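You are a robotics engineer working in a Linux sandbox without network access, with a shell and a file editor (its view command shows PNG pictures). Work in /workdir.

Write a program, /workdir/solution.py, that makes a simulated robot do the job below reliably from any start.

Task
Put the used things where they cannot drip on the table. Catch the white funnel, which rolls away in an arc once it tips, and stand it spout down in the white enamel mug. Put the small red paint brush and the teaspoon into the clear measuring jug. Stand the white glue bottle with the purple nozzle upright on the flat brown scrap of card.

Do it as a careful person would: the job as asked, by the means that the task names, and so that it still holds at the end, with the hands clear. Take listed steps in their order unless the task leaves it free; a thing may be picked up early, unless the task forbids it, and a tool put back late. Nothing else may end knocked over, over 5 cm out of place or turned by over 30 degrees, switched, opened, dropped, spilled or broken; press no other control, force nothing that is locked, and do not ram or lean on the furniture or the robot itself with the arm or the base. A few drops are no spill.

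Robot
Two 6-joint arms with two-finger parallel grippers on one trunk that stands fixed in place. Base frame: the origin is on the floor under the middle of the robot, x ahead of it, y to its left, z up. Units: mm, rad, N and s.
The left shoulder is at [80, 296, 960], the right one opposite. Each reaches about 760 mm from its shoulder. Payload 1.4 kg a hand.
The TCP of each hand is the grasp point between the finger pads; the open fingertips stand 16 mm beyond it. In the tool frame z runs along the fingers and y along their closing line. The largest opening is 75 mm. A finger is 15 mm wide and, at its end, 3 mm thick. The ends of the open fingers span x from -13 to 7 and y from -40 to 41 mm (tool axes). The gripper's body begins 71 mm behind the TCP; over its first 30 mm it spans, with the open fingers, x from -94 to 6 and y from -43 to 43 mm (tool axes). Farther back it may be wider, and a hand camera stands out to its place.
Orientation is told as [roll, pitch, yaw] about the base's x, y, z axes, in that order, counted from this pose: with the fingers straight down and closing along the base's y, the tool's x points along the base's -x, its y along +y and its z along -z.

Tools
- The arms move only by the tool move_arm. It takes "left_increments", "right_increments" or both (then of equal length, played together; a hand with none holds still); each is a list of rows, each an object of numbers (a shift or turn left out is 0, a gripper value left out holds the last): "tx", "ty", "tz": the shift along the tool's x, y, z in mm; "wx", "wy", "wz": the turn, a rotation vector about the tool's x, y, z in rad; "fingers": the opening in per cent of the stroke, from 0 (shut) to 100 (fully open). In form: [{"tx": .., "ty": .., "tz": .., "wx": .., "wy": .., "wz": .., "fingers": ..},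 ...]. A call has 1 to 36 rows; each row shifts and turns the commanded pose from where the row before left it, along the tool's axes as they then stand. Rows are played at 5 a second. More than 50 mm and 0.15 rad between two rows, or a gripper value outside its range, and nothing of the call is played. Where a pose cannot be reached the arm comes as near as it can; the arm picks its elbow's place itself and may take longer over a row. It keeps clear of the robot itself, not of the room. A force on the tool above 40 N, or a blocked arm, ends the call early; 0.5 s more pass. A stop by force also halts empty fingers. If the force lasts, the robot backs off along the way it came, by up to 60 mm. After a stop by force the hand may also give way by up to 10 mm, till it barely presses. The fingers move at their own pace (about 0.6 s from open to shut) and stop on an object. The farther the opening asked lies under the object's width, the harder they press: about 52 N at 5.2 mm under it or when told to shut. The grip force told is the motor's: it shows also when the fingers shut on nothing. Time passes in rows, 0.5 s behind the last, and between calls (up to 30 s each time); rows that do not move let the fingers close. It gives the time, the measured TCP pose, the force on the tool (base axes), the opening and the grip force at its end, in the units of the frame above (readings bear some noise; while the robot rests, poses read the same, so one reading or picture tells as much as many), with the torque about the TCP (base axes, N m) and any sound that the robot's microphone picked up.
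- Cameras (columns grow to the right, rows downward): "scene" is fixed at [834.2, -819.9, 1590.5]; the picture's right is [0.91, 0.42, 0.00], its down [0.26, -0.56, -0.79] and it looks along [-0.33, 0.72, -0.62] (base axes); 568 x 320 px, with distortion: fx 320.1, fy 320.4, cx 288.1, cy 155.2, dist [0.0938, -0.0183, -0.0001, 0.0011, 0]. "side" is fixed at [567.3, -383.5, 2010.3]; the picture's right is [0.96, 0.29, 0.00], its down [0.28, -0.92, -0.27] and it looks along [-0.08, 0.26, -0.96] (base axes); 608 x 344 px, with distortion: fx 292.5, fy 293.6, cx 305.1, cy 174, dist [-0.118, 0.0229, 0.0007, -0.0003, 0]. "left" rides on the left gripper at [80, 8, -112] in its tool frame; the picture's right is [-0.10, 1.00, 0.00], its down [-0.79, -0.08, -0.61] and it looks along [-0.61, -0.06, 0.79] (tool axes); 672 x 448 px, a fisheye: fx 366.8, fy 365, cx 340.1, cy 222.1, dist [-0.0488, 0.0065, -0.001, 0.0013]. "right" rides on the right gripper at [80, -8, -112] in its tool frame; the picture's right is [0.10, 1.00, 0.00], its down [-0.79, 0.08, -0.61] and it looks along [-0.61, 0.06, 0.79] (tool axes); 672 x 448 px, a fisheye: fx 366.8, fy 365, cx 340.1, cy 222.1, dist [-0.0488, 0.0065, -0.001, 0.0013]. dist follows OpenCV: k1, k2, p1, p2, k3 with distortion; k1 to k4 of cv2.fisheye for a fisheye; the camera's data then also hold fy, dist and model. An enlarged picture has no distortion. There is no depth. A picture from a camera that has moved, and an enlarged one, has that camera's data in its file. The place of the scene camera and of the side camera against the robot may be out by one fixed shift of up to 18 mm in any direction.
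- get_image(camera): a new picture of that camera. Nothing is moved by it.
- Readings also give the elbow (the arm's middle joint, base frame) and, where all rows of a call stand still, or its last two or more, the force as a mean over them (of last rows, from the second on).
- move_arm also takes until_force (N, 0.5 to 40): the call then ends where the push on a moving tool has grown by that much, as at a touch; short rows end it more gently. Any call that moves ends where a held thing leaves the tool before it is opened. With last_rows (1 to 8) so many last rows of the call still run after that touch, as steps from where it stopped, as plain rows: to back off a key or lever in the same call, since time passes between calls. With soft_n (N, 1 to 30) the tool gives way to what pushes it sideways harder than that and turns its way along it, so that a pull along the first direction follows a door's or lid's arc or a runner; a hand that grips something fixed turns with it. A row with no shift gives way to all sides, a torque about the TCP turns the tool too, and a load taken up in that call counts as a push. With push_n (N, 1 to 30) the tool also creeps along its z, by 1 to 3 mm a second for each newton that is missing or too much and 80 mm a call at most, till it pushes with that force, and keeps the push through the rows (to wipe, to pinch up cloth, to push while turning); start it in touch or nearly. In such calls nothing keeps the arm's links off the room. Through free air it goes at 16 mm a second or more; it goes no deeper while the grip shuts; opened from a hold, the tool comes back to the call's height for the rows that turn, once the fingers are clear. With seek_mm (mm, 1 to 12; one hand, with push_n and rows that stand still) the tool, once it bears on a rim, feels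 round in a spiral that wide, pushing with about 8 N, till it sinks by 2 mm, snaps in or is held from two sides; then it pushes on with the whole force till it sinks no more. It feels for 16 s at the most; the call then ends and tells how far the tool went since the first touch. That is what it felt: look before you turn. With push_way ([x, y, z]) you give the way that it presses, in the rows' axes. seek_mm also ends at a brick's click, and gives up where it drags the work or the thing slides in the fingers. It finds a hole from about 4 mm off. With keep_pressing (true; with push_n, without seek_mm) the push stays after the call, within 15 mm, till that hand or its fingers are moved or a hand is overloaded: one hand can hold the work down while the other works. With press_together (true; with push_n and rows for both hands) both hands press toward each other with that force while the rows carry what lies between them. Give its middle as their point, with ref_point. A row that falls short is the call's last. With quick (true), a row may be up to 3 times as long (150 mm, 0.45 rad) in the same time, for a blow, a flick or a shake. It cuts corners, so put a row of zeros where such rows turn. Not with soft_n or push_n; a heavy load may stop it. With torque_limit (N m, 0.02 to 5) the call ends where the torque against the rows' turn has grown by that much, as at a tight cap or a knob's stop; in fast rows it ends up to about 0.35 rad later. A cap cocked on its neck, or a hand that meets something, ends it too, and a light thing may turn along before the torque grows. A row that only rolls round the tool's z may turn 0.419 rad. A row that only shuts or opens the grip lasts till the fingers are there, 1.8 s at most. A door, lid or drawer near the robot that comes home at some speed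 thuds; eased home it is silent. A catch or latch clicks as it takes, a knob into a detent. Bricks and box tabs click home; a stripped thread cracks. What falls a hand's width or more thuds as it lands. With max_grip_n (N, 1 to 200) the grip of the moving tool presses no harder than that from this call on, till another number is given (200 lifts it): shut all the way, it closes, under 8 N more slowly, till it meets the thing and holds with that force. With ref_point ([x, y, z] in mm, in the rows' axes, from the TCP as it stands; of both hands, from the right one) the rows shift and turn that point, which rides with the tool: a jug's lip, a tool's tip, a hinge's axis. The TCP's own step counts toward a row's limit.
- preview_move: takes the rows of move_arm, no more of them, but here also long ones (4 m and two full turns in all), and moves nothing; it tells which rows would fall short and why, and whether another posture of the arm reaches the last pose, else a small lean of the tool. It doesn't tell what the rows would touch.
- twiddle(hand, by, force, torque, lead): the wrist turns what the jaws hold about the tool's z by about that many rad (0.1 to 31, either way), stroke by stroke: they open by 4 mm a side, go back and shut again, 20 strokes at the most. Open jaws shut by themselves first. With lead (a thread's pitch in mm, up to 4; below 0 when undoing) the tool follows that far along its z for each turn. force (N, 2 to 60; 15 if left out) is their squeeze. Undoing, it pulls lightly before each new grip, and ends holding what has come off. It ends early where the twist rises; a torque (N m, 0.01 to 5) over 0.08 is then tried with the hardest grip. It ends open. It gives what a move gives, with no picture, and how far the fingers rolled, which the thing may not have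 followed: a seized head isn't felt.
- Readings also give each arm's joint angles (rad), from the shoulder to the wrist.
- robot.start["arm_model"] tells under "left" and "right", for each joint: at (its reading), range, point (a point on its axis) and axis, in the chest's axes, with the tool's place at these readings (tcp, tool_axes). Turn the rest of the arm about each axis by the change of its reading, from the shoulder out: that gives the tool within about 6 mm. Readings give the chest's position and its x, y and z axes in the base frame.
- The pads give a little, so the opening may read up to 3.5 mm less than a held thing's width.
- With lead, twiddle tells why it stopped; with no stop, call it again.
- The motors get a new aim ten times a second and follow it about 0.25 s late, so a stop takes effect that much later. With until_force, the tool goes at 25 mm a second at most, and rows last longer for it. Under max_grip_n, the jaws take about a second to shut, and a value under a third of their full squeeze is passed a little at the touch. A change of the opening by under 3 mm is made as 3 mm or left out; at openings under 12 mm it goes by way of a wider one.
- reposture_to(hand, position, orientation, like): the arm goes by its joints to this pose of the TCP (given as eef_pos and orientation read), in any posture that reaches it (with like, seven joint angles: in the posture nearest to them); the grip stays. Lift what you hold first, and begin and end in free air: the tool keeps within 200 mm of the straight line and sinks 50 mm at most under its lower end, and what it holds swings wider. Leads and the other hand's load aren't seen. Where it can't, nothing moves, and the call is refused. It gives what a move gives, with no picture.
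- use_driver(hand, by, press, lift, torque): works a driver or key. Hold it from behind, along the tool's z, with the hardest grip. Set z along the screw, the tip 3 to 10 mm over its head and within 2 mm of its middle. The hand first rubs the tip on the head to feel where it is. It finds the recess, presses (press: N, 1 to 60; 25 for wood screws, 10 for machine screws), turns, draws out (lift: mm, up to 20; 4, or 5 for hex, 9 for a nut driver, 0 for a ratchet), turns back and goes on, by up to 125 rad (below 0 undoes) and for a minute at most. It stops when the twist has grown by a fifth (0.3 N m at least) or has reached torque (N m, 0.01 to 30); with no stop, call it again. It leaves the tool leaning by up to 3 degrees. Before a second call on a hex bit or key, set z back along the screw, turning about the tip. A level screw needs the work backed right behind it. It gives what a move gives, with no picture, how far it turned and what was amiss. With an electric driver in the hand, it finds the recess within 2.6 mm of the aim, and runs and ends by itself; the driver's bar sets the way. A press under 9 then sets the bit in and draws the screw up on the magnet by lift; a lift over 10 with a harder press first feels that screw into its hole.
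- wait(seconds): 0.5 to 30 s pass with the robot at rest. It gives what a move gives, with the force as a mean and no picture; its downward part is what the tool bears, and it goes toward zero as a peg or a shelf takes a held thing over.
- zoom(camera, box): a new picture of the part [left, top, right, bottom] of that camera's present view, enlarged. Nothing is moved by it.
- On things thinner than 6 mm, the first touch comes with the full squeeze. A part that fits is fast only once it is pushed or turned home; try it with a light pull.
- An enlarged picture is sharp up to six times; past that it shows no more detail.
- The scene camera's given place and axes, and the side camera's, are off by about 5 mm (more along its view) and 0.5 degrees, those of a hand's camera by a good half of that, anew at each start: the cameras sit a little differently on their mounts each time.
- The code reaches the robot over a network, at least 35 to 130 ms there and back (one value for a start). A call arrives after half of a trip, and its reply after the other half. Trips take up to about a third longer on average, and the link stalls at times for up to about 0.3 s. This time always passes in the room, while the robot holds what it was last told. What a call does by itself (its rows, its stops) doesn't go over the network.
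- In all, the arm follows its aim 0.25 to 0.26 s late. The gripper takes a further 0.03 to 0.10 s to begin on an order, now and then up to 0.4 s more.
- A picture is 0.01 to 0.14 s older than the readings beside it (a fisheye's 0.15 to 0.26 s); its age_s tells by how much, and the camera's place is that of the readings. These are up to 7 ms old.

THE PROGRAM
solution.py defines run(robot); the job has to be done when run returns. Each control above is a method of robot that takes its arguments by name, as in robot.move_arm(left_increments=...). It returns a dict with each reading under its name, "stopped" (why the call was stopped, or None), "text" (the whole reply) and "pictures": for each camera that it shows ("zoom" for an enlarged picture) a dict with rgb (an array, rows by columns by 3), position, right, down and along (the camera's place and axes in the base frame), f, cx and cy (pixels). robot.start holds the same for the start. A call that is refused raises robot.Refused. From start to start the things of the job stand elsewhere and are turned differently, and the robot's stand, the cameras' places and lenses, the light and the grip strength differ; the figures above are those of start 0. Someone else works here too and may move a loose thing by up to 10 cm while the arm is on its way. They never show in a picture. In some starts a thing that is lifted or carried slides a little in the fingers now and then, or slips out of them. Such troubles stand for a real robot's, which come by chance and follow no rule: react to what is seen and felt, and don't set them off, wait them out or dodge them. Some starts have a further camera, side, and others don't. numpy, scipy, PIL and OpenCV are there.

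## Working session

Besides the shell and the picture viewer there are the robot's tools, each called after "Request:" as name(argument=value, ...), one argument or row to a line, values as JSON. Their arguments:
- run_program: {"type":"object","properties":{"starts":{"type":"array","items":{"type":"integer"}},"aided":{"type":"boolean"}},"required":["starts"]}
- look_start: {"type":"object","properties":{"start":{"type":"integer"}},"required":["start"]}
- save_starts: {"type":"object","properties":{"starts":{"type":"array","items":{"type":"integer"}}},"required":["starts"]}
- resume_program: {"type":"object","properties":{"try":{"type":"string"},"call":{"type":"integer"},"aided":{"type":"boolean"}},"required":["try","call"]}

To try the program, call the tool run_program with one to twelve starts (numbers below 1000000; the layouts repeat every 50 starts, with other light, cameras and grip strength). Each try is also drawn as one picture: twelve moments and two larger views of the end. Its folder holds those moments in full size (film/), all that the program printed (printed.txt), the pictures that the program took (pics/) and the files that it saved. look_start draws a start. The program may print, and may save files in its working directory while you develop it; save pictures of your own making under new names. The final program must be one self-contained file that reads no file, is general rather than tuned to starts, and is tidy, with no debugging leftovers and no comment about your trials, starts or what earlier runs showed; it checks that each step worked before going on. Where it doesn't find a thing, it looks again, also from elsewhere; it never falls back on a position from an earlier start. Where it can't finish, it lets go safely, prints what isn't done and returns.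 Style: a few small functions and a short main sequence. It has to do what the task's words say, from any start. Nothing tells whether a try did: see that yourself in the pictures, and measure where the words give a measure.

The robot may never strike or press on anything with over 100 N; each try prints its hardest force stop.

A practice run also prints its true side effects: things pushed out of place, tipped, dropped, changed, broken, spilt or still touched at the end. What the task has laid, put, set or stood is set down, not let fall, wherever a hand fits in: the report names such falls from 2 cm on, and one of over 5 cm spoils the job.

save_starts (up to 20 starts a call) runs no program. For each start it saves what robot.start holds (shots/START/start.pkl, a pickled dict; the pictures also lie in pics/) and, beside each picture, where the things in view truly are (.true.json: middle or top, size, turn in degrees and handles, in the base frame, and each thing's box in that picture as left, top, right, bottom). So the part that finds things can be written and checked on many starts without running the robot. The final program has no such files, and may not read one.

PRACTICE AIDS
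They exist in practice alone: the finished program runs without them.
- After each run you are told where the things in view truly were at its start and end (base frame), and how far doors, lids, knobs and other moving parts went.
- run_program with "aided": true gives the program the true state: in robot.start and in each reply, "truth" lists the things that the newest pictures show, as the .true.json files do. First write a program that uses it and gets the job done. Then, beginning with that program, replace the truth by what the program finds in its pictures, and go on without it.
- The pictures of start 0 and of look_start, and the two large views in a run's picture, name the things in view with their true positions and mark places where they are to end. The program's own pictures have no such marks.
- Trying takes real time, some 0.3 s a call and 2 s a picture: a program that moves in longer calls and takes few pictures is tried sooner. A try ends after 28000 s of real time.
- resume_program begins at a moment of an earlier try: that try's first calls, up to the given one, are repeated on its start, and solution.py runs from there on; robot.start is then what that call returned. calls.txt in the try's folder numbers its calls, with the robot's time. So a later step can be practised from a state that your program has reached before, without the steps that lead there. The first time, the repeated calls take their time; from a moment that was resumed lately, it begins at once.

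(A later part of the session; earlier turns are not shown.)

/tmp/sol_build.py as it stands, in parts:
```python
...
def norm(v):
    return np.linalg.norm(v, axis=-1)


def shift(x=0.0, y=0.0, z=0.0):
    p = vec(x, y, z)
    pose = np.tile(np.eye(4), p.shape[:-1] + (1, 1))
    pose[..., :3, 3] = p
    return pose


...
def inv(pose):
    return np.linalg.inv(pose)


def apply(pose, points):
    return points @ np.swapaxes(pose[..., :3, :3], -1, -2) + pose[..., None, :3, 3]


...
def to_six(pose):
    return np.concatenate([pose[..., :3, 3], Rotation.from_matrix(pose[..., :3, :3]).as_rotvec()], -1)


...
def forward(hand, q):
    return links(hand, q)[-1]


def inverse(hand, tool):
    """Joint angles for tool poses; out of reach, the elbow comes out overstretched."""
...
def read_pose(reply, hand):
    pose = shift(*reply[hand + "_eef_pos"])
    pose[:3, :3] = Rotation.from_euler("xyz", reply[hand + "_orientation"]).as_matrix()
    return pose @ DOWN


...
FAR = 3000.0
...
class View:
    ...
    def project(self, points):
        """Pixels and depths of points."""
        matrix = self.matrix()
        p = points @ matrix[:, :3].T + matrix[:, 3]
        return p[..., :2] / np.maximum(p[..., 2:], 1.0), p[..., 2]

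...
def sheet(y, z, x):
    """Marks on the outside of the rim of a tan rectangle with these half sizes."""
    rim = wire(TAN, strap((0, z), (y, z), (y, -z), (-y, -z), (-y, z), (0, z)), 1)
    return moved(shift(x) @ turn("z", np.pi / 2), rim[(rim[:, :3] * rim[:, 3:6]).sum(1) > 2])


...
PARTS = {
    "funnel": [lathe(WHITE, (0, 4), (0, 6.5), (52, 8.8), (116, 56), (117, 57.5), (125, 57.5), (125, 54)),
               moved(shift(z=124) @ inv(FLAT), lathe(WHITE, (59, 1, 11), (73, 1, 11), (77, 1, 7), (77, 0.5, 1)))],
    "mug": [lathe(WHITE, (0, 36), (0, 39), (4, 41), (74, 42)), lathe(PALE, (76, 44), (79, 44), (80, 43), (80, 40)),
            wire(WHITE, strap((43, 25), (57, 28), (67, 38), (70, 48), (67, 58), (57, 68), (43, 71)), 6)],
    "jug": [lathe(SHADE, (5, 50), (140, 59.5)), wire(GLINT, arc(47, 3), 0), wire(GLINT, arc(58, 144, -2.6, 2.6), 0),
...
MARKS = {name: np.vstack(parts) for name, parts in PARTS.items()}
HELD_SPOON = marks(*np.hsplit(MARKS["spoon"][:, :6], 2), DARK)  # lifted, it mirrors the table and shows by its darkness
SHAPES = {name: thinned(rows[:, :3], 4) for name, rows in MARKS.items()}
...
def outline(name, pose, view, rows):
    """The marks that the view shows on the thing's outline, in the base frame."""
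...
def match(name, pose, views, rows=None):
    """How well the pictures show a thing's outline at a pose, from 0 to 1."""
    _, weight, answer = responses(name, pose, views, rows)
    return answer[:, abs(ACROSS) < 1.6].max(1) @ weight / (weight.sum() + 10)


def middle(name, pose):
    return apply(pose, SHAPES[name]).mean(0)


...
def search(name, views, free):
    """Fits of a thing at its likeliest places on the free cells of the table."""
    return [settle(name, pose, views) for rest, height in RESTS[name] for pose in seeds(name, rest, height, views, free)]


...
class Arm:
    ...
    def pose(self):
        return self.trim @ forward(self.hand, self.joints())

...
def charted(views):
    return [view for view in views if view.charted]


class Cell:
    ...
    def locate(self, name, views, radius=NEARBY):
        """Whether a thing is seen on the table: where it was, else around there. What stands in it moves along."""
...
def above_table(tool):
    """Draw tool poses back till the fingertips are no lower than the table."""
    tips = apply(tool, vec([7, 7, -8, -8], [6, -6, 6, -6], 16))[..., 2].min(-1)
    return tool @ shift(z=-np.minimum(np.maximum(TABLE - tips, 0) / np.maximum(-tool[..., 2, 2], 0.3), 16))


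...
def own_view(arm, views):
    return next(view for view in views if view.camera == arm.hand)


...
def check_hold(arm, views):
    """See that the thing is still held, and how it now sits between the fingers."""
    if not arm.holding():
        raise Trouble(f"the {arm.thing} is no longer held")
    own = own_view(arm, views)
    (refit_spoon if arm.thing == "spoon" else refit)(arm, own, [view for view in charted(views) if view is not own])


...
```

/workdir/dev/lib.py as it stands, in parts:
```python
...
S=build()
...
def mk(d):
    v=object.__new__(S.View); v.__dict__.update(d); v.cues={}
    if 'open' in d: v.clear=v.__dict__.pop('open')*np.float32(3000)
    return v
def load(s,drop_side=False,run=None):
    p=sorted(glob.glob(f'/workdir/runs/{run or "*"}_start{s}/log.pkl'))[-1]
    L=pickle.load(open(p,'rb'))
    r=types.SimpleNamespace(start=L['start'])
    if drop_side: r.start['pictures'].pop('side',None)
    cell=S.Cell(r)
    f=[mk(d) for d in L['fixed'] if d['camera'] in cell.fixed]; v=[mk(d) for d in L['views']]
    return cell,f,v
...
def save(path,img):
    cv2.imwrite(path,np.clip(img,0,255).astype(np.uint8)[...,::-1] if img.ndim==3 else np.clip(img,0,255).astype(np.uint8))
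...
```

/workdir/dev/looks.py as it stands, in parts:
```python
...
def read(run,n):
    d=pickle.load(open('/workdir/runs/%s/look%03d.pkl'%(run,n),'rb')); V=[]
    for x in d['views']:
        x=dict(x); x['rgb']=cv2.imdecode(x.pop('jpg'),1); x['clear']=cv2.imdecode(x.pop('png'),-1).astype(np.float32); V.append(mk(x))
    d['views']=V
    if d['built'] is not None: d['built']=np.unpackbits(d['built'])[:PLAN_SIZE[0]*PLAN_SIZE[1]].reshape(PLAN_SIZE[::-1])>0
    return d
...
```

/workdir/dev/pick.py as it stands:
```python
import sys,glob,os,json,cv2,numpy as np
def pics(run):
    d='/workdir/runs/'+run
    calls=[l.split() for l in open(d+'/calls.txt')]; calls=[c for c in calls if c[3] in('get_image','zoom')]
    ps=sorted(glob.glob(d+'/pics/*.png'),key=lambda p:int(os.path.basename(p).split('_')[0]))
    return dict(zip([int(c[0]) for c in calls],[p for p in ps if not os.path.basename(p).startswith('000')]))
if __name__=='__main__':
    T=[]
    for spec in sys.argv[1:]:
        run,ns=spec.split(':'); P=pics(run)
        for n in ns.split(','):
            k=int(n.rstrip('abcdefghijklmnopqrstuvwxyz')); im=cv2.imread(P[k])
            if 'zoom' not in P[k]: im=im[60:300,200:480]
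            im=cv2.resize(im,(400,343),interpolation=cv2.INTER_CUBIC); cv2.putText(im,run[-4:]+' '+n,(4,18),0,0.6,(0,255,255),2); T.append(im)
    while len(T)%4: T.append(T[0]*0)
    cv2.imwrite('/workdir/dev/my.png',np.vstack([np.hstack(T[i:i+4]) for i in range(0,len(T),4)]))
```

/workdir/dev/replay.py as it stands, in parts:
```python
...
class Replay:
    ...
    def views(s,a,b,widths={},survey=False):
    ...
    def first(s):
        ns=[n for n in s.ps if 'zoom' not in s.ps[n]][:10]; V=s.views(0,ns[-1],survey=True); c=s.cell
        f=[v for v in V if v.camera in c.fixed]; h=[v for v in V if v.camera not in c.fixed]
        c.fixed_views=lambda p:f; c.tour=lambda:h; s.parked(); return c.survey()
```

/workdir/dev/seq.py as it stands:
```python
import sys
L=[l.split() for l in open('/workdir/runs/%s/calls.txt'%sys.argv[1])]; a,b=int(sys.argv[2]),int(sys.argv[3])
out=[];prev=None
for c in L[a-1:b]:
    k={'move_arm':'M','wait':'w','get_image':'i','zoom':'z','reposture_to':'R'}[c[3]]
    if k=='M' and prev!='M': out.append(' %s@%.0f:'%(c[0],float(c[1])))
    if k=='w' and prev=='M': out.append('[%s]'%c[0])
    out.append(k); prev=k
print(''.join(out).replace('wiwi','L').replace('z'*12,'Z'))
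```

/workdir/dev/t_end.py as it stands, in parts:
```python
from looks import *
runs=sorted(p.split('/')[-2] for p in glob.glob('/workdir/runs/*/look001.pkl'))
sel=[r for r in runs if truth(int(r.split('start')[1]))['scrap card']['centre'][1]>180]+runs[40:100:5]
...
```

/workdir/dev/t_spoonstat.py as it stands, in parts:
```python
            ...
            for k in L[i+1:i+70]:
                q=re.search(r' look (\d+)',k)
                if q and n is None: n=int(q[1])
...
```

```bash
cd /workdir; cat > dev/t_roll.py <<'E'
import glob,re
for p in sorted(glob.glob('/workdir/runs/*/log.txt')):
    if int(p.split('/')[-2][:3])<45: continue
    L=open(p).read().split('\n'); W=[]; cur=None; out=[]
    for i,l in enumerate(L):
        if 'TAKE' in l: W=[]; cur=None
        m=re.search(r'hold spoon w ([\d.]+)',l)
        if m: W.append(float(m[1])); last=l[l.index('err'):] if 'err' in l else l[-12:]
        if 'SET_DOWN' in l and W:
            res=next((x[10:60] for x in L[i+1:] if 'IN_PLACE' in x or 'TROUBLE' in x or 'DELIVER' in x),'')
            print(p.split('/')[-2],l[10:].split(',')[-1],W,last[:70],'|',res)
E
python dev/t_roll.py | awk '{print}' | cut -c1-200 | tail -110
```

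```text
046_start319  'jug') [7.8, 7.8, 7.8] err [3.2 12.0 -4.6] true tilt 104 yaw -2.0 low 171 est tilt 4 | IN_PLACE spoon True best 0.39 err [7.0 9.3 -2.7] t
046_start328  None) [7.1, 7.1] err [-0.1 3.7 0.5] true tilt 8 yaw -89.0 low 47 est tilt 91 | DELIVER spoon
046_start328  None) [6.3, 6.3] err [-3.0 5.5 0.2] true tilt 8 yaw -66.0 low 47 est tilt 90 | DELIVER spoon
046_start328  'jug') [8.0, 8.0] err [2.2 9.3 4.9] true tilt 72 yaw -163.0 low 171 est tilt 19 | IN_PLACE spoon True best 0.42 err [23.3 13.9 11.9]
046_start388  None) [6.8, 6.8] err [-3.6 -5.2 11.2] true tilt 17 yaw -80.0 low 21 est tilt 90 | DELIVER spoon
046_start388  'jug') [7.8, 7.8] err [-10.5 -1.2 6.2] true tilt 94 yaw 7.0 low 172 est tilt 4 | IN_PLACE spoon True best 0.39 err [8.4 -2.6 -1.1] 
046_start6117  None) [6.4, 6.4] err [4.7 13.3 0.8] true tilt 2 yaw 99.0 low 45 est tilt 91 | DELIVER spoon
046_start6117  'jug') [8.0, 8.0] err [9.9 13.8 -2.0] true tilt 82 yaw 154.0 low 177 est tilt 9 | IN_PLACE spoon True best 0.37 err [22.4 17.1 3.3] 
062_start6157  None) [1.2, 1.2] err [8.5 -2.3 -0.8] true tilt 89 yaw 91.0 low 32 est tilt 91 | DELIVER spoon
062_start6157  'jug') [8.1, 8.1] err [1.9 -1.7 2.8] true tilt 66 yaw -180.0 low 168 est tilt 28 | IN_PLACE spoon True best 0.46 err [15.7 -8.1 4.4] 
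067_start6171  None) [6.8, 6.8] err [6.9 6.1 4.3] true tilt 7 yaw -104.0 low 46 est tilt 89 | DELIVER spoon
067_start6171  None) [7.2, 7.2, 7.2] err [1.9 5.0 0.1] true tilt 8 yaw -70.0 low 43 est tilt 87 | DELIVER spoon
067_start6171  'jug') [1.5, 1.5, 1.5] err [14.0 18.6 1.2] true tilt 89 yaw 161.0 low 175 est tilt 18 | IN_PLACE spoon True best 0.38 err [31.2 20.1 2.1] 
071_start6159  None) [6.8, 6.8]  est tilt 90 | DELIVER spoon
071_start6159  None) [6.5, 6.5]  est tilt 91 | DELIVER spoon
071_start6159  None) [6.8, 6.8]  est tilt 90 | DELIVER spoon
071_start6159  None) [6.5, 6.5]  est tilt 92 | DELIVER spoon
071_start6159  None) [6.1, 6.1]  est tilt 89 | DELIVER spoon
071_start6159  None) [6.8, 6.8]  est tilt 90 | DELIVER spoon
071_start6159  'jug') [7.2, 7.2]  est tilt 22 | IN_PLACE spoon True best 0.40  est tilt 45
071_start6164  None) [6.8, 6.8]  est tilt 89 | DELIVER spoon
071_start6164  None) [7.0, 7.0]  est tilt 90 | DELIVER spoon
071_start6164  None) [6.8, 6.8]  est tilt 86 | DELIVER spoon
071_start6164  'jug') [7.2, 7.2]  est tilt 11 | IN_PLACE spoon True best 0.31  est tilt 40
071_start6184  None) [6.4, 6.4]  est tilt 90 | DELIVER spoon
071_start6184  'jug') [6.9, 6.7]   est tilt 8 | IN_PLACE spoon True best 0.34  est tilt 45
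071_start6190  None) [6.6, 6.6]  est tilt 90 | DELIVER spoon
071_start6190  None) [1.3, 1.3, 1.3]  est tilt 90 | DELIVER spoon
071_start6190  'jug') [1.0, 1.0]   est tilt 7 | IN_PLACE spoon True best 0.27  est tilt 48
```

```bash
cd /workdir; sed -i 's/<45: continue/<0: continue/' dev/t_roll.py; python dev/t_roll.py | grep "'jug'" | cut -c1-180 | tail -70; grep -h "hold spoon" runs/*/log.txt | awk '{print int($6)}' | sort -n | uniq -c
```

```text
020_start31  'jug') [7.6, 7.6] err [-6.2 0.1 4.9] true tilt 93 yaw -8.0 low 165 est tilt 2 | IN_PLACE spoon True best 0.43 err [5.4 4.3 -0.6] t
020_start36  'jug') [8.0, 8.0] err [-0.6 -2.8 9.1] true tilt 94 yaw -19.0 low 158 est tilt 3 | IN_PLACE spoon True best 0.45 err [-2.8 1.7 6.0] t
020_start7  'jug') [7.9, 7.9] err [-1.8 4.1 3.8] true tilt 67 yaw 123.0 low 178 est tilt 26 | IN_PLACE spoon True best 0.34 err [5.1 14.0 8.8] t
021_start11  'jug') [7.6, 1.4] err [-12.0 -11.1 1.0] true tilt 91 yaw 175.0 low 169 est tilt 21 | IN_PLACE spoon True best 0.44 err [-7.5 -4.8 -4.4]
021_start12  'jug') [7.7, 7.7] err [-0.1 8.3 1.5] true tilt 76 yaw -80.0 low 173 est tilt 26 | IN_PLACE spoon True best 0.34 err [27.9 12.3 7.3] 
021_start2  'jug') [7.8, 7.8] err [-2.0 -2.9 2.1] true tilt 101 yaw 4.0 low 175 est tilt 10 | IN_PLACE spoon True best 0.35 err [4.7 0.8 2.8] tr
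021_start5  'jug') [7.7, 1.0] err [-10.0 0.1 7.0] true tilt 87 yaw -156.0 low 152 est tilt 12 | IN_PLACE spoon True best 0.44 err [6.4 -1.1 9.1] t
021_start6  'jug') [7.6, 7.6] err [2.4 8.1 0.6] true tilt 76 yaw -159.0 low 174 est tilt 16 | IN_PLACE spoon True best 0.41 err [21.0 12.6 6.4] 
021_start9  'jug') [7.7, 7.7] err [7.1 7.3 -7.1] true tilt 61 yaw -142.0 low 170 est tilt 29 | IN_PLACE spoon True best 0.35 err [7.4 -6.1 1.5] t
022_start104  'jug') [7.8, 7.8, 7.8, 1.1, 1.1] err [6.8 2.1 19.7] true tilt 92 yaw -171.0 low 158 est tilt 8 | IN_PLACE spoon True best 0.39 err [8.5 9.5 4.5] tr
022_start116  'jug') [7.8, 7.8] err [2.7 2.6 -0.4] true tilt 103 yaw 22.0 low 175 est tilt 12 | IN_PLACE spoon True best 0.36 err [2.7 -8.3 -1.4] 
022_start118  'jug') [1.1, 1.1] err [5.8 2.8 11.2] true tilt 80 yaw 80.0 low 156 est tilt 15 | IN_PLACE spoon True best 0.41 err [19.4 12.0 2.8] 
022_start121  'jug') [8.2, 7.8] err [9.6 5.8 -8.8] true tilt 96 yaw 128.0 low 181 est tilt 8 | IN_PLACE spoon True best 0.42 err [18.5 10.9 -1.9]
022_start128  'jug') [1.4, 1.4] err [2.2 6.3 0.8] true tilt 83 yaw -155.0 low 159 est tilt 14 | IN_PLACE spoon True best 0.35 err [5.9 2.1 -2.8] t
025_start114  'jug') [7.6, 7.6] err [-9.8 -1.0 2.4] true tilt 90 yaw 112.0 low 172 est tilt 3 | IN_PLACE spoon True best 0.49 err [3.5 4.7 4.7] tr
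025_start120  'jug') [8.1, 8.1] err [-4.0 5.1 -1.4] true tilt 82 yaw 178.0 low 176 est tilt 8 | IN_PLACE spoon True best 0.40 err [5.1 7.6 6.4] tr
025_start123  'jug') [7.4, 7.4] err [-4.3 6.3 2.4] true tilt 92 yaw -74.0 low 178 est tilt 2 | IN_PLACE spoon True best 0.36 err [6.6 -0.5 1.0] t
025_start125  'jug') [7.8, 7.8] err [-1.0 -8.5 -0.9] true tilt 83 yaw -146.0 low 164 est tilt 11 | IN_PLACE spoon True best 0.43 err [6.4 -8.1 1.8] t
025_start130  'jug') [1.6, 1.6] err [-3.7 -6.1 2.4] true tilt 92 yaw -162.0 low 180 est tilt 31 | IN_PLACE spoon True best 0.36 err [-47.7 -7.8 6.0]
025_start132  'jug') [7.9, 7.9] err [-8.2 -3.8 1.1] true tilt 69 yaw -168.0 low 173 est tilt 25 | IN_PLACE spoon True best 0.39 err [4.6 -2.7 6.5] t
025_start133  'jug') [7.8, 7.8, 7.8] err [-15.0 -0.2 2.5] true tilt 94 yaw 26.0 low 163 est tilt 28 | IN_PLACE spoon True best 0.36 err [16.5 -6.8 -5.6]
025_start134  'jug') [7.6, 7.6] err [0.9 -4.0 1.8] true tilt 90 yaw -72.0 low 162 est tilt 1 | IN_PLACE spoon True best 0.36 err [7.1 -6.1 2.9] t
027_start135  'jug') [8.1, 8.1] err [-13.6 -5.3 21.7] true tilt 95 yaw 14.0 low 147 est tilt 6 | IN_PLACE spoon True best 0.41 err [-1.5 -3.4 -0.8]
027_start137  'jug') [1.2, 1.2] err [-5.1 -14.9 2.5] true tilt 95 yaw 144.0 low 160 est tilt 8 | IN_PLACE spoon True best 0.41 err [-2.2 -17.1 -2.4
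027_start138  'jug') [7.5, 7.0] err [-6.0 3.7 -2.0] true tilt 97 yaw 7.0 low 169 est tilt 7 | !! TROUBLE in send : the right arm stopped: stoppe
027_start139  'jug') [8.0, 8.0] err [-4.4 -8.9 3.5] true tilt 84 yaw 166.0 low 163 est tilt 7 | IN_PLACE spoon True best 0.44 err [16.2 -6.4 5.6] 
027_start140  'jug') [7.8, 7.8] err [4.0 7.7 0.8] true tilt 101 yaw -7.0 low 163 est tilt 2 | IN_PLACE spoon True best 0.39 err [3.2 13.0 1.2] t
027_start184  'jug') [8.0, 8.0] err [2.3 -10.2 0.7] true tilt 81 yaw -178.0 low 165 est tilt 11 | IN_PLACE spoon True best 0.33 err [25.7 -2.6 12.4]
028_start143  'jug') [7.4, 7.4] err [2.1 -0.8 -1.0] true tilt 80 yaw -160.0 low 177 est tilt 12 | IN_PLACE spoon True best 0.40 err [18.6 5.5 7.8] t
028_start144  'jug') [7.9, 7.9] err [-4.0 -0.4 0.2] true tilt 76 yaw 170.0 low 162 est tilt 16 | IN_PLACE spoon True best 0.39 err [25.4 17.1 -1.5]
028_start146  'jug') [7.8, 7.6] err [3.4 12.7 0.2] true tilt 81 yaw -85.0 low 165 est tilt 21 | IN_PLACE spoon True best 0.37 err [32.9 9.9 3.1] t
028_start147  'jug') [7.6, 7.6] err [1.9 3.4 8.0] true tilt 83 yaw 168.0 low 172 est tilt 13 | IN_PLACE spoon True best 0.44 err [15.6 5.3 -0.5] 
028_start148  'jug') [7.4, 7.4] err [4.4 2.6 -1.6] true tilt 81 yaw -179.0 low 170 est tilt 9 | IN_PLACE spoon True best 0.39 err [3.4 -4.0 -2.5] 
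028_start150  'jug') [1.4, 1.4] err [-0.8 3.0 3.9] true tilt 100 yaw -107.0 low 158 est tilt 9 | IN_PLACE spoon True best 0.37 err [18.7 -2.1 -21.1
029_start201  'jug') [1.6, 1.6] err [16.9 0.8 5.5] true tilt 93 yaw 156.0 low 167 est tilt 7 | IN_PLACE spoon True best 0.42 err [8.1 0.8 -2.4] t
029_start203  'jug') [7.8, 7.8] err [-4.3 6.9 1.6] true tilt 92 yaw -5.0 low 166 est tilt 3 | IN_PLACE spoon True best 0.44 err [9.9 10.6 4.2] t
029_start208  'jug') [7.9, 7.9] err [12.6 12.1 2.1] true tilt 74 yaw 158.0 low 169 est tilt 17 | IN_PLACE spoon True best 0.46 err [8.8 18.1 -0.6] 
029_start210  'jug') [7.7, 7.7] err [4.9 10.8 -2.0] true tilt 95 yaw -16.0 low 171 est tilt 3 | IN_PLACE spoon True best 0.40 err [9.7 19.7 2.3] t
029_start213  'jug') [8.1, 8.1] err [-1.4 -3.8 -6.0] true tilt 94 yaw -176.0 low 174 est tilt 3 | IN_PLACE spoon True best 0.43 err [0.7 -1.4 -6.2] 
029_start215  'jug') [8.0, 8.0] err [1.8 -3.3 1.0] true tilt 90 yaw 98.0 low 163 est tilt 3 | IN_PLACE spoon True best 0.34 err [3.3 -11.6 4.1] 
029_start222  'jug') [7.8, 7.8] err [-9.3 -7.4 2.3] true tilt 94 yaw -8.0 low 169 est tilt 2 | IN_PLACE spoon True best 0.45 err [5.0 -18.8 -6.1]
029_start224  'jug') [8.1, 8.1] err [-12.1 0.3 -1.8] true tilt 81 yaw 87.0 low 165 est tilt 16 | IN_PLACE spoon True best 0.44 err [-10.8 -10.7 10.
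030_start226  'jug') [8.0, 8.0] err [-3.5 -5.6 1.4] true tilt 67 yaw -116.0 low 170 est tilt 25 | IN_PLACE spoon True best 0.35 err [19.0 -30.8 3.2]
030_start227  'jug') [7.8, 7.8] err [-3.3 -2.3 1.8] true tilt 84 yaw -140.0 low 165 est tilt 9 | IN_PLACE spoon True best 0.41 err [33.3 -3.2 -0.9]
030_start229  'jug') [8.0, 8.0] err [-9.6 -3.8 0.7] true tilt 87 yaw -140.0 low 171 est tilt 4 | IN_PLACE spoon True best 0.40 err [2.0 -3.2 0.5] t
030_start231  'jug') [7.8, 7.8] err [-5.2 0.6 3.1] true tilt 88 yaw 174.0 low 164 est tilt 5 | IN_PLACE spoon True best 0.36 err [3.8 7.5 5.1] tr
030_start236  'jug') [7.9, 7.9] err [-4.3 6.2 2.1] true tilt 89 yaw 75.0 low 164 est tilt 16 | IN_PLACE spoon True best 0.42 err [5.3 -3.3 -1.5] 
030_start241  'jug') [7.8, 7.8] err [-0.6 3.7 4.4] true tilt 81 yaw 149.0 low 171 est tilt 11 | IN_PLACE spoon True best 0.37 err [12.0 -13.5 -4.9
030_start245  'jug') [7.9, 7.9] err [-2.0 -3.3 0.3] true tilt 94 yaw -76.0 low 160 est tilt 12 | IN_PLACE spoon True best 0.38 err [-7.2 -10.0 0.9]
032_start242  'jug') [8.1, 8.1] err [8.9 2.6 2.7] true tilt 77 yaw -4.0 low 166 est tilt 17 | IN_PLACE spoon True best 0.33 err [38.0 -15.7 3.7]
033_start250  'jug') [7.8, 7.6, 7.6] err [-3.8 -2.5 1.4] true tilt 95 yaw -24.0 low 175 est tilt 2 | IN_PLACE spoon True best 0.34 err [-56.4 -10.7 -16
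033_start252  'jug') [8.0, 8.0] err [-8.3 1.6 7.7] true tilt 97 yaw -1.0 low 175 est tilt 4 | IN_PLACE spoon True best 0.33 err [-13.6 3.0 -13.4
033_start255  'jug') [8.0, 8.0] err [-4.2 -1.8 -0.3] true tilt 80 yaw 178.0 low 162 est tilt 13 | IN_PLACE spoon True best 0.42 err [8.8 1.9 0.3] tr
033_start256  'jug') [8.0, 8.0] err [2.4 6.6 2.3] true tilt 76 yaw -170.0 low 168 est tilt 15 | IN_PLACE spoon True best 0.55 err [15.6 13.9 10.4]
033_start257  'jug') [1.6, 1.6, 1.6] err [4.8 10.6 2.5] true tilt 93 yaw -150.0 low 173 est tilt 30 | IN_PLACE spoon True best 0.38 err [8.9 -2.7 1.3] t
038_start304  'jug') [7.7, 7.6] err [2.5 3.0 3.8] true tilt 81 yaw 177.0 low 160 est tilt 11 | IN_PLACE spoon True best 0.43 err [14.8 -0.4 13.2]
038_start328  'jug') [8.0, 8.0] err [6.6 8.3 4.2] true tilt 75 yaw -163.0 low 173 est tilt 15 | IN_PLACE spoon True best 0.42 err [23.1 9.3 9.2] t
038_start339  'jug') [8.1, 8.1] err [-9.3 -9.3 3.8] true tilt 86 yaw 158.0 low 166 est tilt 8 | IN_PLACE spoon True best 0.35 err [10.3 -13.1 -5.4
038_start6116  'jug') [7.9, 7.9] err [2.2 2.3 4.2] true tilt 105 yaw 21.0 low 175 est tilt 13 | IN_PLACE spoon True best 0.35 err [5.5 1.2 -4.6] t
038_start6117  'jug') [8.0, 8.0] err [9.0 15.6 1.9] true tilt 84 yaw 176.0 low 175 est tilt 8 | IN_PLACE spoon True best 0.45 err [15.1 10.4 7.1] 
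046_start319  'jug') [7.8, 7.8, 7.8] err [3.2 12.0 -4.6] true tilt 104 yaw -2.0 low 171 est tilt 4 | IN_PLACE spoon True best 0.39 err [7.0 9.3 -2.7] t
046_start328  'jug') [8.0, 8.0] err [2.2 9.3 4.9] true tilt 72 yaw -163.0 low 171 est tilt 19 | IN_PLACE spoon True best 0.42 err [23.3 13.9 11.9]
046_start388  'jug') [7.8, 7.8] err [-10.5 -1.2 6.2] true tilt 94 yaw 7.0 low 172 est tilt 4 | IN_PLACE spoon True best 0.39 err [8.4 -2.6 -1.1] 
046_start6117  'jug') [8.0, 8.0] err [9.9 13.8 -2.0] true tilt 82 yaw 154.0 low 177 est tilt 9 | IN_PLACE spoon True best 0.37 err [22.4 17.1 3.3] 
062_start6157  'jug') [8.1, 8.1] err [1.9 -1.7 2.8] true tilt 66 yaw -180.0 low 168 est tilt 28 | IN_PLACE spoon True best 0.46 err [15.7 -8.1 4.4] 
067_start6171  'jug') [1.5, 1.5, 1.5] err [14.0 18.6 1.2] true tilt 89 yaw 161.0 low 175 est tilt 18 | IN_PLACE spoon True best 0.38 err [31.2 20.1 2.1] 
071_start6159  'jug') [7.2, 7.2]  est tilt 22 | IN_PLACE spoon True best 0.40  est tilt 45
071_start6164  'jug') [7.2, 7.2]  est tilt 11 | IN_PLACE spoon True best 0.31  est tilt 40
071_start6184  'jug') [6.9, 6.7]   est tilt 8 | IN_PLACE spoon True best 0.34  est tilt 45
071_start6190  'jug') [1.0, 1.0]   est tilt 7 | IN_PLACE spoon True best 0.27  est tilt 48
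     13 0
     76 1
      1 2
      5 5
    160 6
    270 7
     69 8
```

```bash
cd /workdir/dev; python seq.py 075_start433310 250 470; python - <<'E'
from pick import *
P=pics('075_start433310')
print({k:os.path.basename(v) for k,v in P.items() if 330<k<410})
E
```

```text
zzzzzzzzzz 260@304:MM[262]Lzz 268@312:M[269]Lzz 275@316:MMMMMMMM[283]Lzz 289@335:MM[291]Lzz 297@340:MMM[300]Lzz 306@347:MMMMMMM[313]LZzz 331@370:MM[333]Lzz 339@380:MM[341]Lzz 347@386:MMMMMM[353]Lzz 359@404:MMM[362]Lzzz 369@412:MM[371]Lzzz 378@420:MM[380]Lzzz 387@425:MMMMMMMMMMM[398]LzzLZZzzzz 436@466:M[437]wi 439@471:M[440]wi 442@476:M[443]wi 445@483:M[446]wi 448@486:M[449]wi 451@493:MM[453]wi 455@505:M[456]wi 458@511:M[459]wi 461@517:M[462]wi 464@521:M[465]wi 467@528:M[468]wiw
{334: '367_left.png', 336: '370_right.png', 337: '371_zoom.png', 338: '372_zoom.png', 342: '376_left.png', 344: '378_right.png', 345: '379_zoom.png', 346: '380_zoom.png', 354: '388_left.png', 356: '390_right.png', 357: '391_zoom.png', 358: '392_zoom.png', 363: '398_left.png', 365: '400_right.png', 366: '401_zoom.png', 367: '402_zoom.png', 368: '403_zoom.png', 372: '407_left.png', 374: '409_right.png', 375: '410_zoom.png', 376: '411_zoom.png', 377: '412_zoom.png', 381: '416_left.png', 383: '418_right.png', 384: '419_zoom.png', 385: '420_zoom.png', 386: '421_zoom.png', 399: '435_left.png', 401: '437_right.png', 402: '438_zoom.png', 403: '439_zoom.png', 405: '442_left.png', 407: '444_right.png', 408: '445_zoom.png', 409: '446_zoom.png'}
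```

```bash
cd /workdir/dev; export OMP_NUM_THREADS=1; cat looks.py; cat lib.py | head -40; python pick.py 075_start433310:356,357,358,365,366,367,374,375,376,383,384,385
```

```text
from lib import *
def read(run,n):
    d=pickle.load(open('/workdir/runs/%s/look%03d.pkl'%(run,n),'rb')); V=[]
    for x in d['views']:
        x=dict(x); x['rgb']=cv2.imdecode(x.pop('jpg'),1); x['clear']=cv2.imdecode(x.pop('png'),-1).astype(np.float32); V.append(mk(x))
    d['views']=V
    if d['built'] is not None: d['built']=np.unpackbits(d['built'])[:PLAN_SIZE[0]*PLAN_SIZE[1]].reshape(PLAN_SIZE[::-1])>0
    return d
if __name__=='__main__':
    out=[]
    for n in map(int,sys.argv[2].split(',')):
        d=read(sys.argv[1],n); cams=sys.argv[3].split(',') if len(sys.argv)>3 else None
        for v in d['views']:
            if cams and v.camera not in cams: continue
            im=np.ascontiguousarray(v.rgb)
            if len(sys.argv)>4:
                for name in sys.argv[4].split(','):
                    a=[a for a in d['arms'].values() if a['thing']==name]; P=a[0]['pose']@inv(a[0]['hold']) if a else d['things'][name]
                    for q in v.project(outline(name,P,v,MARKS[name])[:,:3])[0]: cv2.circle(im,tuple(map(int,np.round(q))),1,(0,255,0),-1)
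            im=cv2.resize(im,(600,345),interpolation=cv2.INTER_AREA); cv2.putText(im,'%d %s'%(n,v.camera),(5,18),0,0.6,(255,255,0),2); out.append(im)
    save('/tmp/a.png',sheet(out[:12],3))
import pickle, json, glob, time, sys, types, os
def build(extra=()):
    src=''.join(open(f).read() for f in sorted(glob.glob('/workdir/src/*.py')))
    m=types.ModuleType('sol'); m.__file__='/tmp/sol_build.py'; open('/tmp/sol_build.py','w').write(src)
    exec(compile(src,'/tmp/sol_build.py','exec'),m.__dict__); sys.modules['sol']=m
    return m
S=build()
globals().update({k:v for k,v in S.__dict__.items() if not k.startswith('__')})
STARTS=[0,2,4,9,11,12,24,25,30,33,38,44]
def mk(d):
    v=object.__new__(S.View); v.__dict__.update(d); v.cues={}
    if 'open' in d: v.clear=v.__dict__.pop('open')*np.float32(3000)
    return v
def load(s,drop_side=False,run=None):
    p=sorted(glob.glob(f'/workdir/runs/{run or "*"}_start{s}/log.pkl'))[-1]
    L=pickle.load(open(p,'rb'))
    r=types.SimpleNamespace(start=L['start'])
    if drop_side: r.start['pictures'].pop('side',None)
    cell=S.Cell(r)
    f=[mk(d) for d in L['fixed'] if d['camera'] in cell.fixed]; v=[mk(d) for d in L['views']]
    return cell,f,v
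def truth(s):
    out={}
    for p in glob.glob(f'/workdir/shots/{s%50}/pics/*.true.json'):
        for t in json.load(open(p))['things']: out[t['name']]=t
    return out
OFF={'funnel':10,'enamel mug':16,'measuring jug':14.5}
NAMES={'funnel':'funnel','mug':'enamel mug','jug':'measuring jug','bottle':'glue bottle','brush':'paint brush','spoon':'teaspoon','card':'scrap card'}
def true_pose(s,name):
    t=truth(s)[NAMES[name]]; y=np.radians(t['yaw']); o=OFF.get(t['name'],0)
    return S.on_table(t['centre'][0]-o*np.cos(y),t['centre'][1]-o*np.sin(y),y)
def save(path,img):
    cv2.imwrite(path,np.clip(img,0,255).astype(np.uint8)[...,::-1] if img.ndim==3 else np.clip(img,0,255).astype(np.uint8))
def sheet(imgs,cols,w=None):
    if w: imgs=[cv2.resize(i,(w,int(i.shape[0]*w/i.shape[1])),interpolation=cv2.INTER_AREA) for i in imgs]
    imgs=[np.dstack([i]*3) if i.ndim==2 else i for i in imgs]
    H=max(i.shape[0] for i in imgs); W=max(i.shape[1] for i in imgs); rows=(len(imgs)+cols-1)//cols
    out=np.zeros((rows*H,cols*W,3),np.uint8)
    for k,i in enumerate(imgs): out[k//cols*H:k//cols*H+i.shape[0],k%cols*W:k%cols*W+i.shape[1]]=np.clip(i,0,255)
    return out
```

View /workdir/dev/my.png

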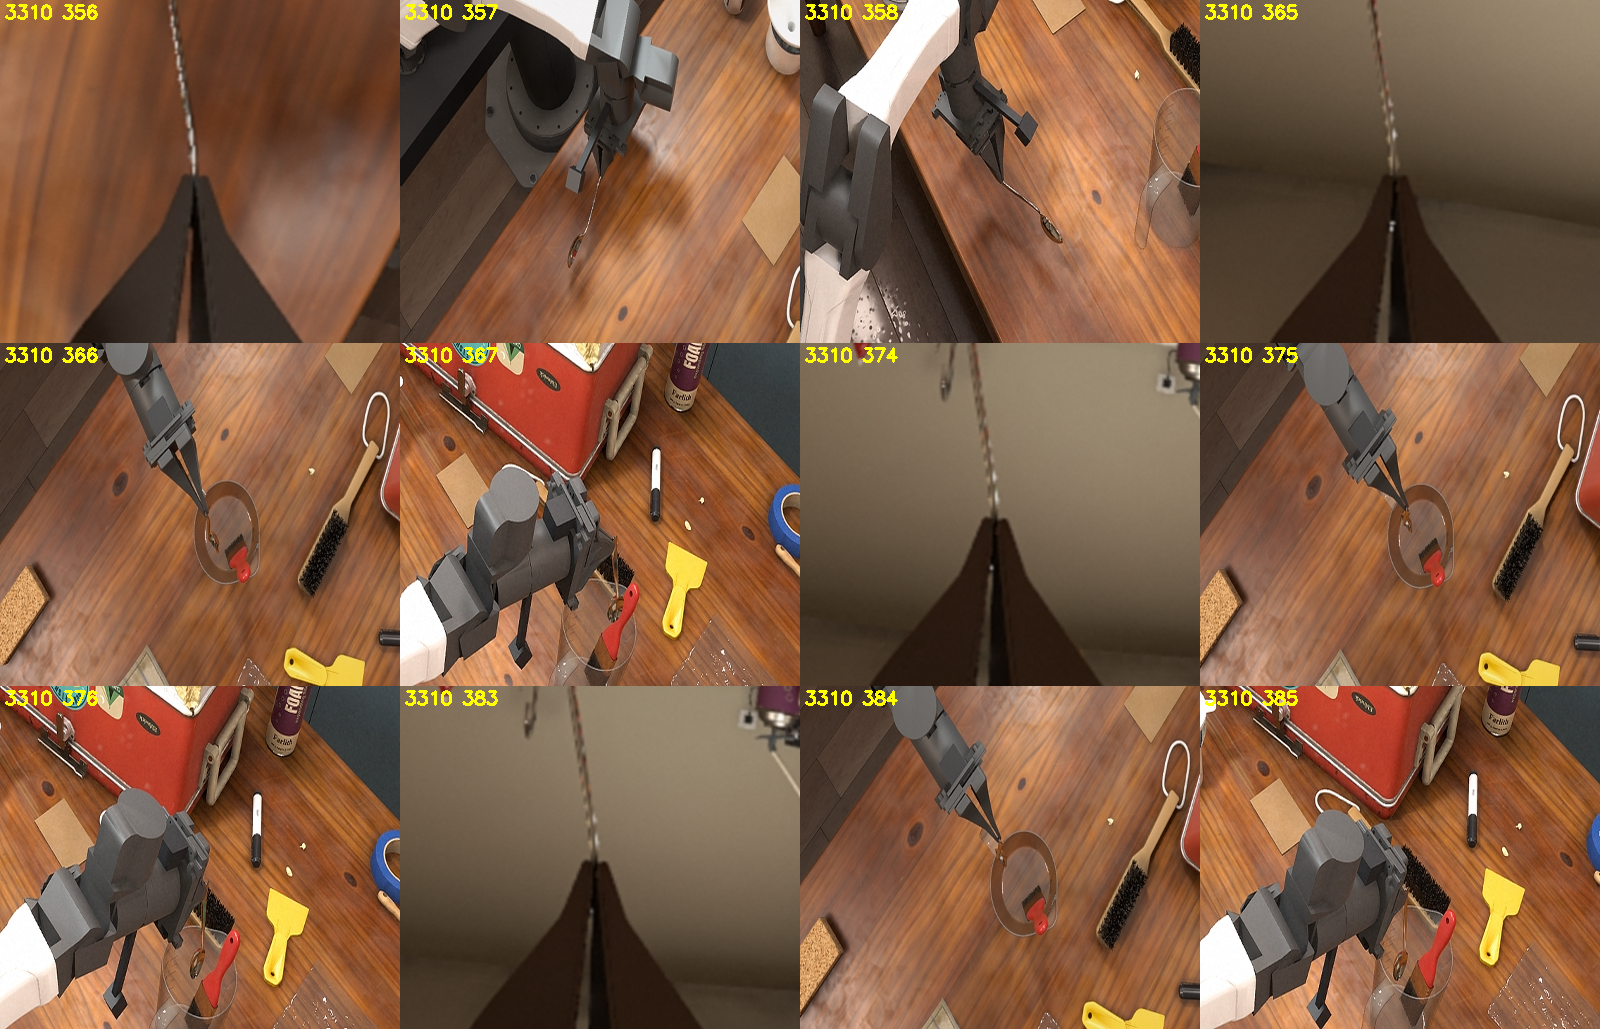

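```bash
cd /workdir/dev; export OMP_NUM_THREADS=1; cat > t_310.py <<'E'
from replay import *
import copy
R=Replay('075_start433310'); c=R.cell; V0=R.first()
for n in PARTS:
    if n!='block': c.locate(n,V0)
c.things['funnel']=c.things['mug']@shift(z=7); c.done={'funnel'}; c.things.pop('brush')
V=R.views(313,330,{'right':75}); print(c.locate('spoon',V,FAR))
V=R.views(341,346,{'right':32}); print(c.locate('spoon',V),np.round(middle('spoon',c.things['spoon'])))
arm=c.arms['right']; P=c.things['spoon']; T=arm.pose(); print(np.round(inv(P)@T,2))
hold=inv(P)@above_table(T@shift(z=22)); print(np.round(hold,2))
L=[]
for a,b in ((353,358),(362,368),(371,377),(380,386)):
    V=R.views(a,b,{'right':1.2}); L.append((V,arm.reply,arm.trim))
pickle.dump(dict(L=[([dict(v.__dict__,cues={}) for v in V],arm.trim@forward('right',inverse('right',read_pose(r,'right'))+arm.offset) if 0 else t@forward('right',inverse('right',read_pose(r,'right'))+arm.offset)) for V,r,t in L],hold=hold,jug=c.things['jug']),open('/tmp/l310.pkl','wb'))
E
time python t_310.py; for r in 021_start11 021_start5 022_start104 022_start118 022_start128 025_start130 027_start137 028_start150 029_start201 033_start257 062_start6157 067_start6171 071_start6190; do echo $r $(ls ../runs/$r/look*.pkl 2>/dev/null | wc -l); done; grep -l "hold spoon w 1\." ../runs/*/log.txt
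```

```text
True
True [ 476. -219.  887.]
[[  0.17  -0.06  -0.98  31.76]
 [ -0.01  -1.     0.05  -1.55]
 [ -0.99   0.    -0.17 129.22]
 [  0.     0.     0.     1.  ]]
[[  0.17  -0.06  -0.98  10.44]
 [ -0.01  -1.     0.05  -0.37]
 [ -0.99   0.    -0.17 125.5 ]
 [  0.     0.     0.     1.  ]]
021_start11 55
021_start5 75
022_start104 40
022_start118 39
022_start128 40
025_start130 37
027_start137 43
028_start150 36
029_start201 35
033_start257 61
062_start6157 13
067_start6171 55
071_start6190 24
../runs/015_start44/log.txt
../runs/016_start0/log.txt
../runs/016_start23/log.txt
../runs/016_start39/log.txt
../runs/016_start44/log.txt
../runs/018_start1/log.txt
../runs/019_start13/log.txt
../runs/019_start17/log.txt
../runs/019_start26/log.txt
../runs/019_start41/log.txt
../runs/020_start26/log.txt
../runs/021_start11/log.txt
../runs/021_start5/log.txt
../runs/022_start104/log.txt
../runs/022_start118/log.txt
../runs/022_start128/log.txt
../runs/025_start130/log.txt
../runs/025_start134/log.txt
../runs/027_start137/log.txt
../runs/028_start146/log.txt
../runs/028_start150/log.txt
../runs/029_start201/log.txt
../runs/030_start226/log.txt
../runs/030_start236/log.txt
../runs/033_start251/log.txt
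../runs/033_start257/log.txt
../runs/038_start311/log.txt
../runs/062_start6157/log.txt
../runs/067_start6171/log.txt
../runs/071_start6190/log.txt
real	1m11.765s
user	1m12.550s
sys	0m1.033s
```

```bash
cd /workdir/dev; export OMP_NUM_THREADS=1; cat > t_rolled.py <<'E'
from looks import *
import re
class FA:
    def __init__(s,hand,hold): s.hand,s.hold,s.thing=hand,hold,'spoon'
    def pose(s): return s.trim@s.tool
    def width(s): return s.w
    def holding(s): return True
def seqs():
    d=pickle.load(open('/tmp/l310.pkl','rb'))
    yield '433310','right',d['hold'],[(lambda V=V:[mk(v) for v in V],T,1.2,None) for V,T in d['L']]
    for p in sorted(glob.glob('/workdir/runs/*/log.txt')):
        run=p.split('/')[-2]
        if int(run[:3])<21 or not os.path.exists(p.replace('log.txt','look001.pkl')): continue
        cur=[]; n=None
        for l in open(p).read().split('\n')+['TAKE']:
            m=re.search(r' look (\d+)',l)
            if m: n=int(m[1])
            m=re.search(r'hold spoon w ([\d.]+)',l)
            if m and 0.7<float(m[1])<4: cur.append(n)
            if 'TAKE' in l and cur:
                D=[read(run,k) for k in cur]; h=[h for h,a in D[0]['arms'].items() if a['thing']=='spoon'][0]
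                yield run,h,D[0]['arms'][h]['hold'],[(lambda k=k:read(run,k)['views'],d['arms'][h]['pose'],d['arms'][h]['width'],d['truth'].get('teaspoon')) for k,d in zip(cur,D)]
                cur=[]
def centre(pose):
    p=SHAPES['spoon']; return apply(pose,((p.min(0)+p.max(0))/2)[None])[0]
def draw(V,P,tag):
    out=[]
    for v in V:
        px,dep=v.project(apply(P,SHAPES['spoon'])); cx,cy=np.median(px,0)
        if not(dep.min()>20 and -50<cx<v.rgb.shape[1]+50 and -80<cy<v.rgb.shape[0]+50): continue
        im=np.ascontiguousarray(v.rgb.copy()); s=110 if v.camera in('side','scene') else 170
        M=np.array([[130/s,0,130-cx*130/s],[0,130/s,130-cy*130/s]]); im=cv2.warpAffine(im,M,(260,260),flags=cv2.INTER_CUBIC)
        o=outline('spoon',P,v,MARKS['spoon'])
        if len(o)<4: continue
        for q in v.project(o[:,:3])[0]: cv2.circle(im,tuple(map(int,np.round(M@[*q,1]))),1,(0,255,0),-1)
        cv2.putText(im,tag,(3,14),0,0.45,(255,255,0),1); out.append(im)
    return out[-3:]+[np.zeros((260,260,3),np.uint8)]*(3-len(out[-3:]))
if __name__=='__main__':
    ims=[]; E=[]
    for run,h,hold,L in seqs():
        if len(sys.argv)>1 and not any(a in run for a in sys.argv[1:]): continue
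        a=FA(h,hold)
        for k,(get,T,w,t) in enumerate(L):
            V=get(); a.tool,a.trim,a.w=T,shift(),w; old=a.hold
            S.check_hold(a,V); P=a.pose()@inv(a.hold); own=own_view(a,V); oth=[v for v in charted(V) if v is not own]
            d=to_six(inv(a.hold)@old); e=centre(P)-t['centre'] if t else np.zeros(3)
            if t: E.append(norm(e))
            print(run,k,'dark %.2f all %.2f own %.2f'%(match('spoon',P,oth,HELD_SPOON),match('spoon',P,oth+[own]),match('spoon',P,[own])),'change',np.round(d[:3]),np.round(np.degrees(d[3:])),'trim',np.round(a.pose()[:3,3]-T[:3,3]),'err',np.round(e),flush=True)
            ims+=draw([own]+oth,P,'%s %d'%(run[-6:],k))
    print('mean err %.1f max %.1f'%(np.mean(E or [0]),np.max(E or [0])))
    for i in range(0,len(ims),36): save('/tmp/r%d.png'%(i//36),sheet(ims[i:i+36],6))
E
time python t_rolled.py; cp /tmp/r0.png my.png
```

```text
433310 0 dark 0.37 all 0.26 own 0.23 change [0. 0. 0.] [-0. 10. -0.] trim [0. 0. 0.] err [0. 0. 0.]
433310 1 dark 0.48 all 0.26 own 0.10 change [-0.  0.  0.] [  0. -21.   0.] trim [-5. -7. -4.] err [0. 0. 0.]
433310 2 dark 0.56 all 0.32 own 0.20 change [ 0. -0. -0.] [  0. -26.   0.] trim [ 0. -4.  4.] err [0. 0. 0.]
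433310 3 dark 0.48 all 0.26 own 0.17 change [ 0. -0. -0.] [-0. -5. -0.] trim [11. -3.  4.] err [0. 0. 0.]
021_start11 0 dark 0.29 all 0.31 own 0.28 change [-0.  0. -0.] [-0. -0. -0.] trim [0. 0. 0.] err [-7. -4.  4.]
021_start11 0 dark 0.46 all 0.36 own 0.27 change [-0.  0.  0.] [0. 0. 0.] trim [ -3. -15.  -5.] err [-16. -15.  -3.]
021_start5 0 dark 0.23 all 0.28 own 0.37 change [ 0. -0.  0.] [ 0. -0.  0.] trim [0. 0. 0.] err [-9. -0.  9.]
022_start104 0 dark 0.29 all 0.16 own 0.15 change [-0. -0. -0.] [ 0. 10.  0.] trim [0. 0. 0.] err [10. -2.  3.]
022_start104 1 dark 0.20 all 0.14 own 0.14 change [ 0.  0. -0.] [0. 0. 0.] trim [0. 0. 0.] err [11. -2.  9.]
022_start118 0 dark 0.25 all 0.20 own 0.20 change [ 0. -0.  0.] [0. 0. 0.] trim [0. 0. 0.] err [ 6. -6.  7.]
022_start118 1 dark 0.47 all 0.21 own 0.17 change [-0. -0. -0.] [ 0. -0.  0.] trim [ 8. -4.  1.] err [ 8. -4.  8.]
022_start128 0 dark 0.16 all 0.21 own 0.20 change [-0. -0.  0.] [ 0.  0. -0.] trim [0. 0. 0.] err [-1.  9.  1.]
022_start128 1 dark 0.42 all 0.33 own 0.32 change [0. 0. 0.] [-0.  0.  0.] trim [0. 0. 0.] err [2. 6. 2.]
025_start130 0 dark 0.06 all 0.38 own 0.45 change [ 0.  0. -0.] [-0.  0.  0.] trim [0. 0. 0.] err [-2. -2. -3.]
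025_start130 1 dark 0.43 all 0.44 own 0.40 change [-4. -1. -6.] [ 0.  2. -0.] trim [ 4. -4. -3.] err [-2. -8.  6.]
025_start134 0 dark 0.42 all 0.37 own 0.43 change [0. 0. 0.] [ 0.  0. -0.] trim [0. 0. 0.] err [  4. -11.  -6.]
025_start134 1 dark 0.09 all 0.43 own 0.39 change [ 2.  0. -4.] [-0.  1. -0.] trim [0. 0. 0.] err [-1. -5. -2.]
025_start134 2 dark 0.16 all 0.40 own 0.38 change [-0. -0. -0.] [-0.  0. -0.] trim [0. 0. 0.] err [-1. -6. -2.]
027_start137 0 dark 0.36 all 0.33 own 0.28 change [ 0. -0. -0.] [  0. -15.   0.] trim [0. 0. 0.] err [-6. -5. -9.]
027_start137 1 dark 0.60 all 0.21 own 0.21 change [0. 0. 0.] [ 0. 21.  0.] trim [ 9.  1. -2.] err [-5. -7.  2.]
028_start146 0 dark 0.45 all 0.28 own 0.19 change [ 0. -0.  0.] [-0.  0.  0.] trim [0. 0. 0.] err [ 7.  4. -2.]
028_start146 1 dark 0.35 all 0.32 own 0.16 change [0. 0. 0.] [0. 0. 0.] trim [0. 0. 0.] err [ 2.  9. -3.]
028_start146 2 dark 0.27 all 0.29 own 0.22 change [0. 0. 0.] [0. 0. 0.] trim [0. 0. 0.] err [ 3.  9. -3.]
028_start150 0 dark 0.24 all 0.19 own 0.24 change [0. 0. 0.] [0. 0. 0.] trim [0. 0. 0.] err [-0. -5.  5.]
028_start150 1 dark 0.26 all 0.11 own 0.09 change [-0. -0. -0.] [-0. -5. -0.] trim [0. 0. 0.] err [-5. -6.  8.]
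029_start201 0 dark 0.30 all 0.20 own 0.20 change [-0.  0. -0.] [ 0. 15. -0.] trim [0. 0. 0.] err [18. -1. 11.]
029_start201 1 dark 0.26 all 0.13 own 0.12 change [-0. -0. -0.] [-0.  0.  0.] trim [0. 0. 0.] err [2. 8. 5.]
030_start226 0 dark 0.34 all 0.30 own 0.35 change [0. 0. 0.] [ -0. -15.  -0.] trim [0. 0. 0.] err [ 0.  7. -5.]
030_start226 1 dark 0.37 all 0.29 own 0.34 change [0. 0. 0.] [-0. -0.  0.] trim [0. 0. 0.] err [ 1.  9. -5.]
030_start236 0 dark 0.29 all 0.24 own 0.15 change [-0. -0.  0.] [-0.  0. -0.] trim [0. 0. 0.] err [ 3. -1. -0.]
030_start242 0 dark 0.23 all 0.22 own 0.21 change [0. 0. 0.] [-0. -0.  0.] trim [0. 0. 0.] err [6. 2. 3.]
033_start251 0 dark 0.45 all 0.31 own 0.22 change [-0. -0.  0.] [ 0. 10. -0.] trim [0. 0. 0.] err [ 8. -4.  5.]
033_start257 0 dark 0.00 all 0.19 own 0.19 change [0. 0. 0.] [ 0.  0. -0.] trim [0. 0. 0.] err [-4. 12. -3.]
033_start257 1 dark 0.34 all 0.16 own 0.09 change [ 0. -0. -0.] [ 0. -0. -0.] trim [0. 0. 0.] err [-2. 20.  1.]
033_start257 2 dark 0.52 all 0.26 own 0.11 change [-0.  0. -0.] [ 0. -0. -0.] trim [ 6.  2. -2.] err [ 7. 22.  4.]
038_start311 0 dark 0.33 all 0.25 own 0.33 change [-0. -0.  0.] [-0. -0. -0.] trim [0. 0. 0.] err [-5.  1.  2.]
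038_start311 1 dark 0.16 all 0.16 own 0.21 change [ 0.  0. -0.] [  0. -10.   0.] trim [0. 0. 0.] err [-7.  0. 12.]
038_start311 2 dark 0.22 all 0.16 own 0.24 change [ 0.  0. -0.] [-0. -0. -0.] trim [0. 0. 0.] err [-8.  1. 12.]
062_start6157 0 dark 0.00 all 0.47 own 0.47 change [-5.  2. -3.] [-0.  0. -0.] trim [0. 0. 0.] err [-6. -3. -1.]
062_start6157 1 dark 0.37 all 0.23 own 0.28 change [-0.  0.  0.] [-0. -0. -0.] trim [0. 0. 0.] err [ 8. -3. -2.]
062_start6157 2 dark 0.19 all 0.37 own 0.38 change [-0.  0.  0.] [-0. -0. -0.] trim [0. 0. 0.] err [ 8. -2. -2.]
067_start6171 0 dark 0.33 all 0.27 own 0.23 change [0. 0. 0.] [-0.  0. -0.] trim [0. 0. 0.] err [-5.  4. -4.]
067_start6171 1 dark 0.43 all 0.17 own 0.10 change [-0. -0.  0.] [-0. 10. -0.] trim [11. -1. -3.] err [20. 16. -5.]
067_start6171 2 dark 0.47 all 0.18 own 0.14 change [-0.  0. -0.] [-0. -0.  0.] trim [-0. -2.  3.] err [14. 18.  1.]
071_start6190 0 dark 0.18 all 0.45 own 0.54 change [ 5. -0. -4.] [ 0.  1. -0.] trim [0. 0. 0.] err [0. 0. 0.]
071_start6190 1 dark 0.47 all 0.43 own 0.36 change [ 1. -2.  2.] [ 0.  6. -0.] trim [-0. -2.  1.] err [0. 0. 0.]
071_start6190 2 dark 0.23 all 0.44 own 0.48 change [-0.  1.  3.] [0. 0. 0.] trim [0. 0. 0.] err [0. 0. 0.]
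071_start6190 3 dark 0.25 all 0.47 own 0.50 change [-1.  0. -3.] [-0.  1. -0.] trim [0. 0. 0.] err [0. 0. 0.]
071_start6190 0 dark 0.30 all 0.48 own 0.54 change [4. 1. 3.] [-0. -5. -0.] trim [0. 0. 0.] err [0. 0. 0.]
071_start6190 1 dark 0.27 all 0.31 own 0.34 change [ 0. -0.  0.] [0. 0. 0.] trim [0. 0. 0.] err [0. 0. 0.]
mean err 11.4 max 26.4
real	0m11.438s
user	0m11.208s
sys	0m0.165s
```

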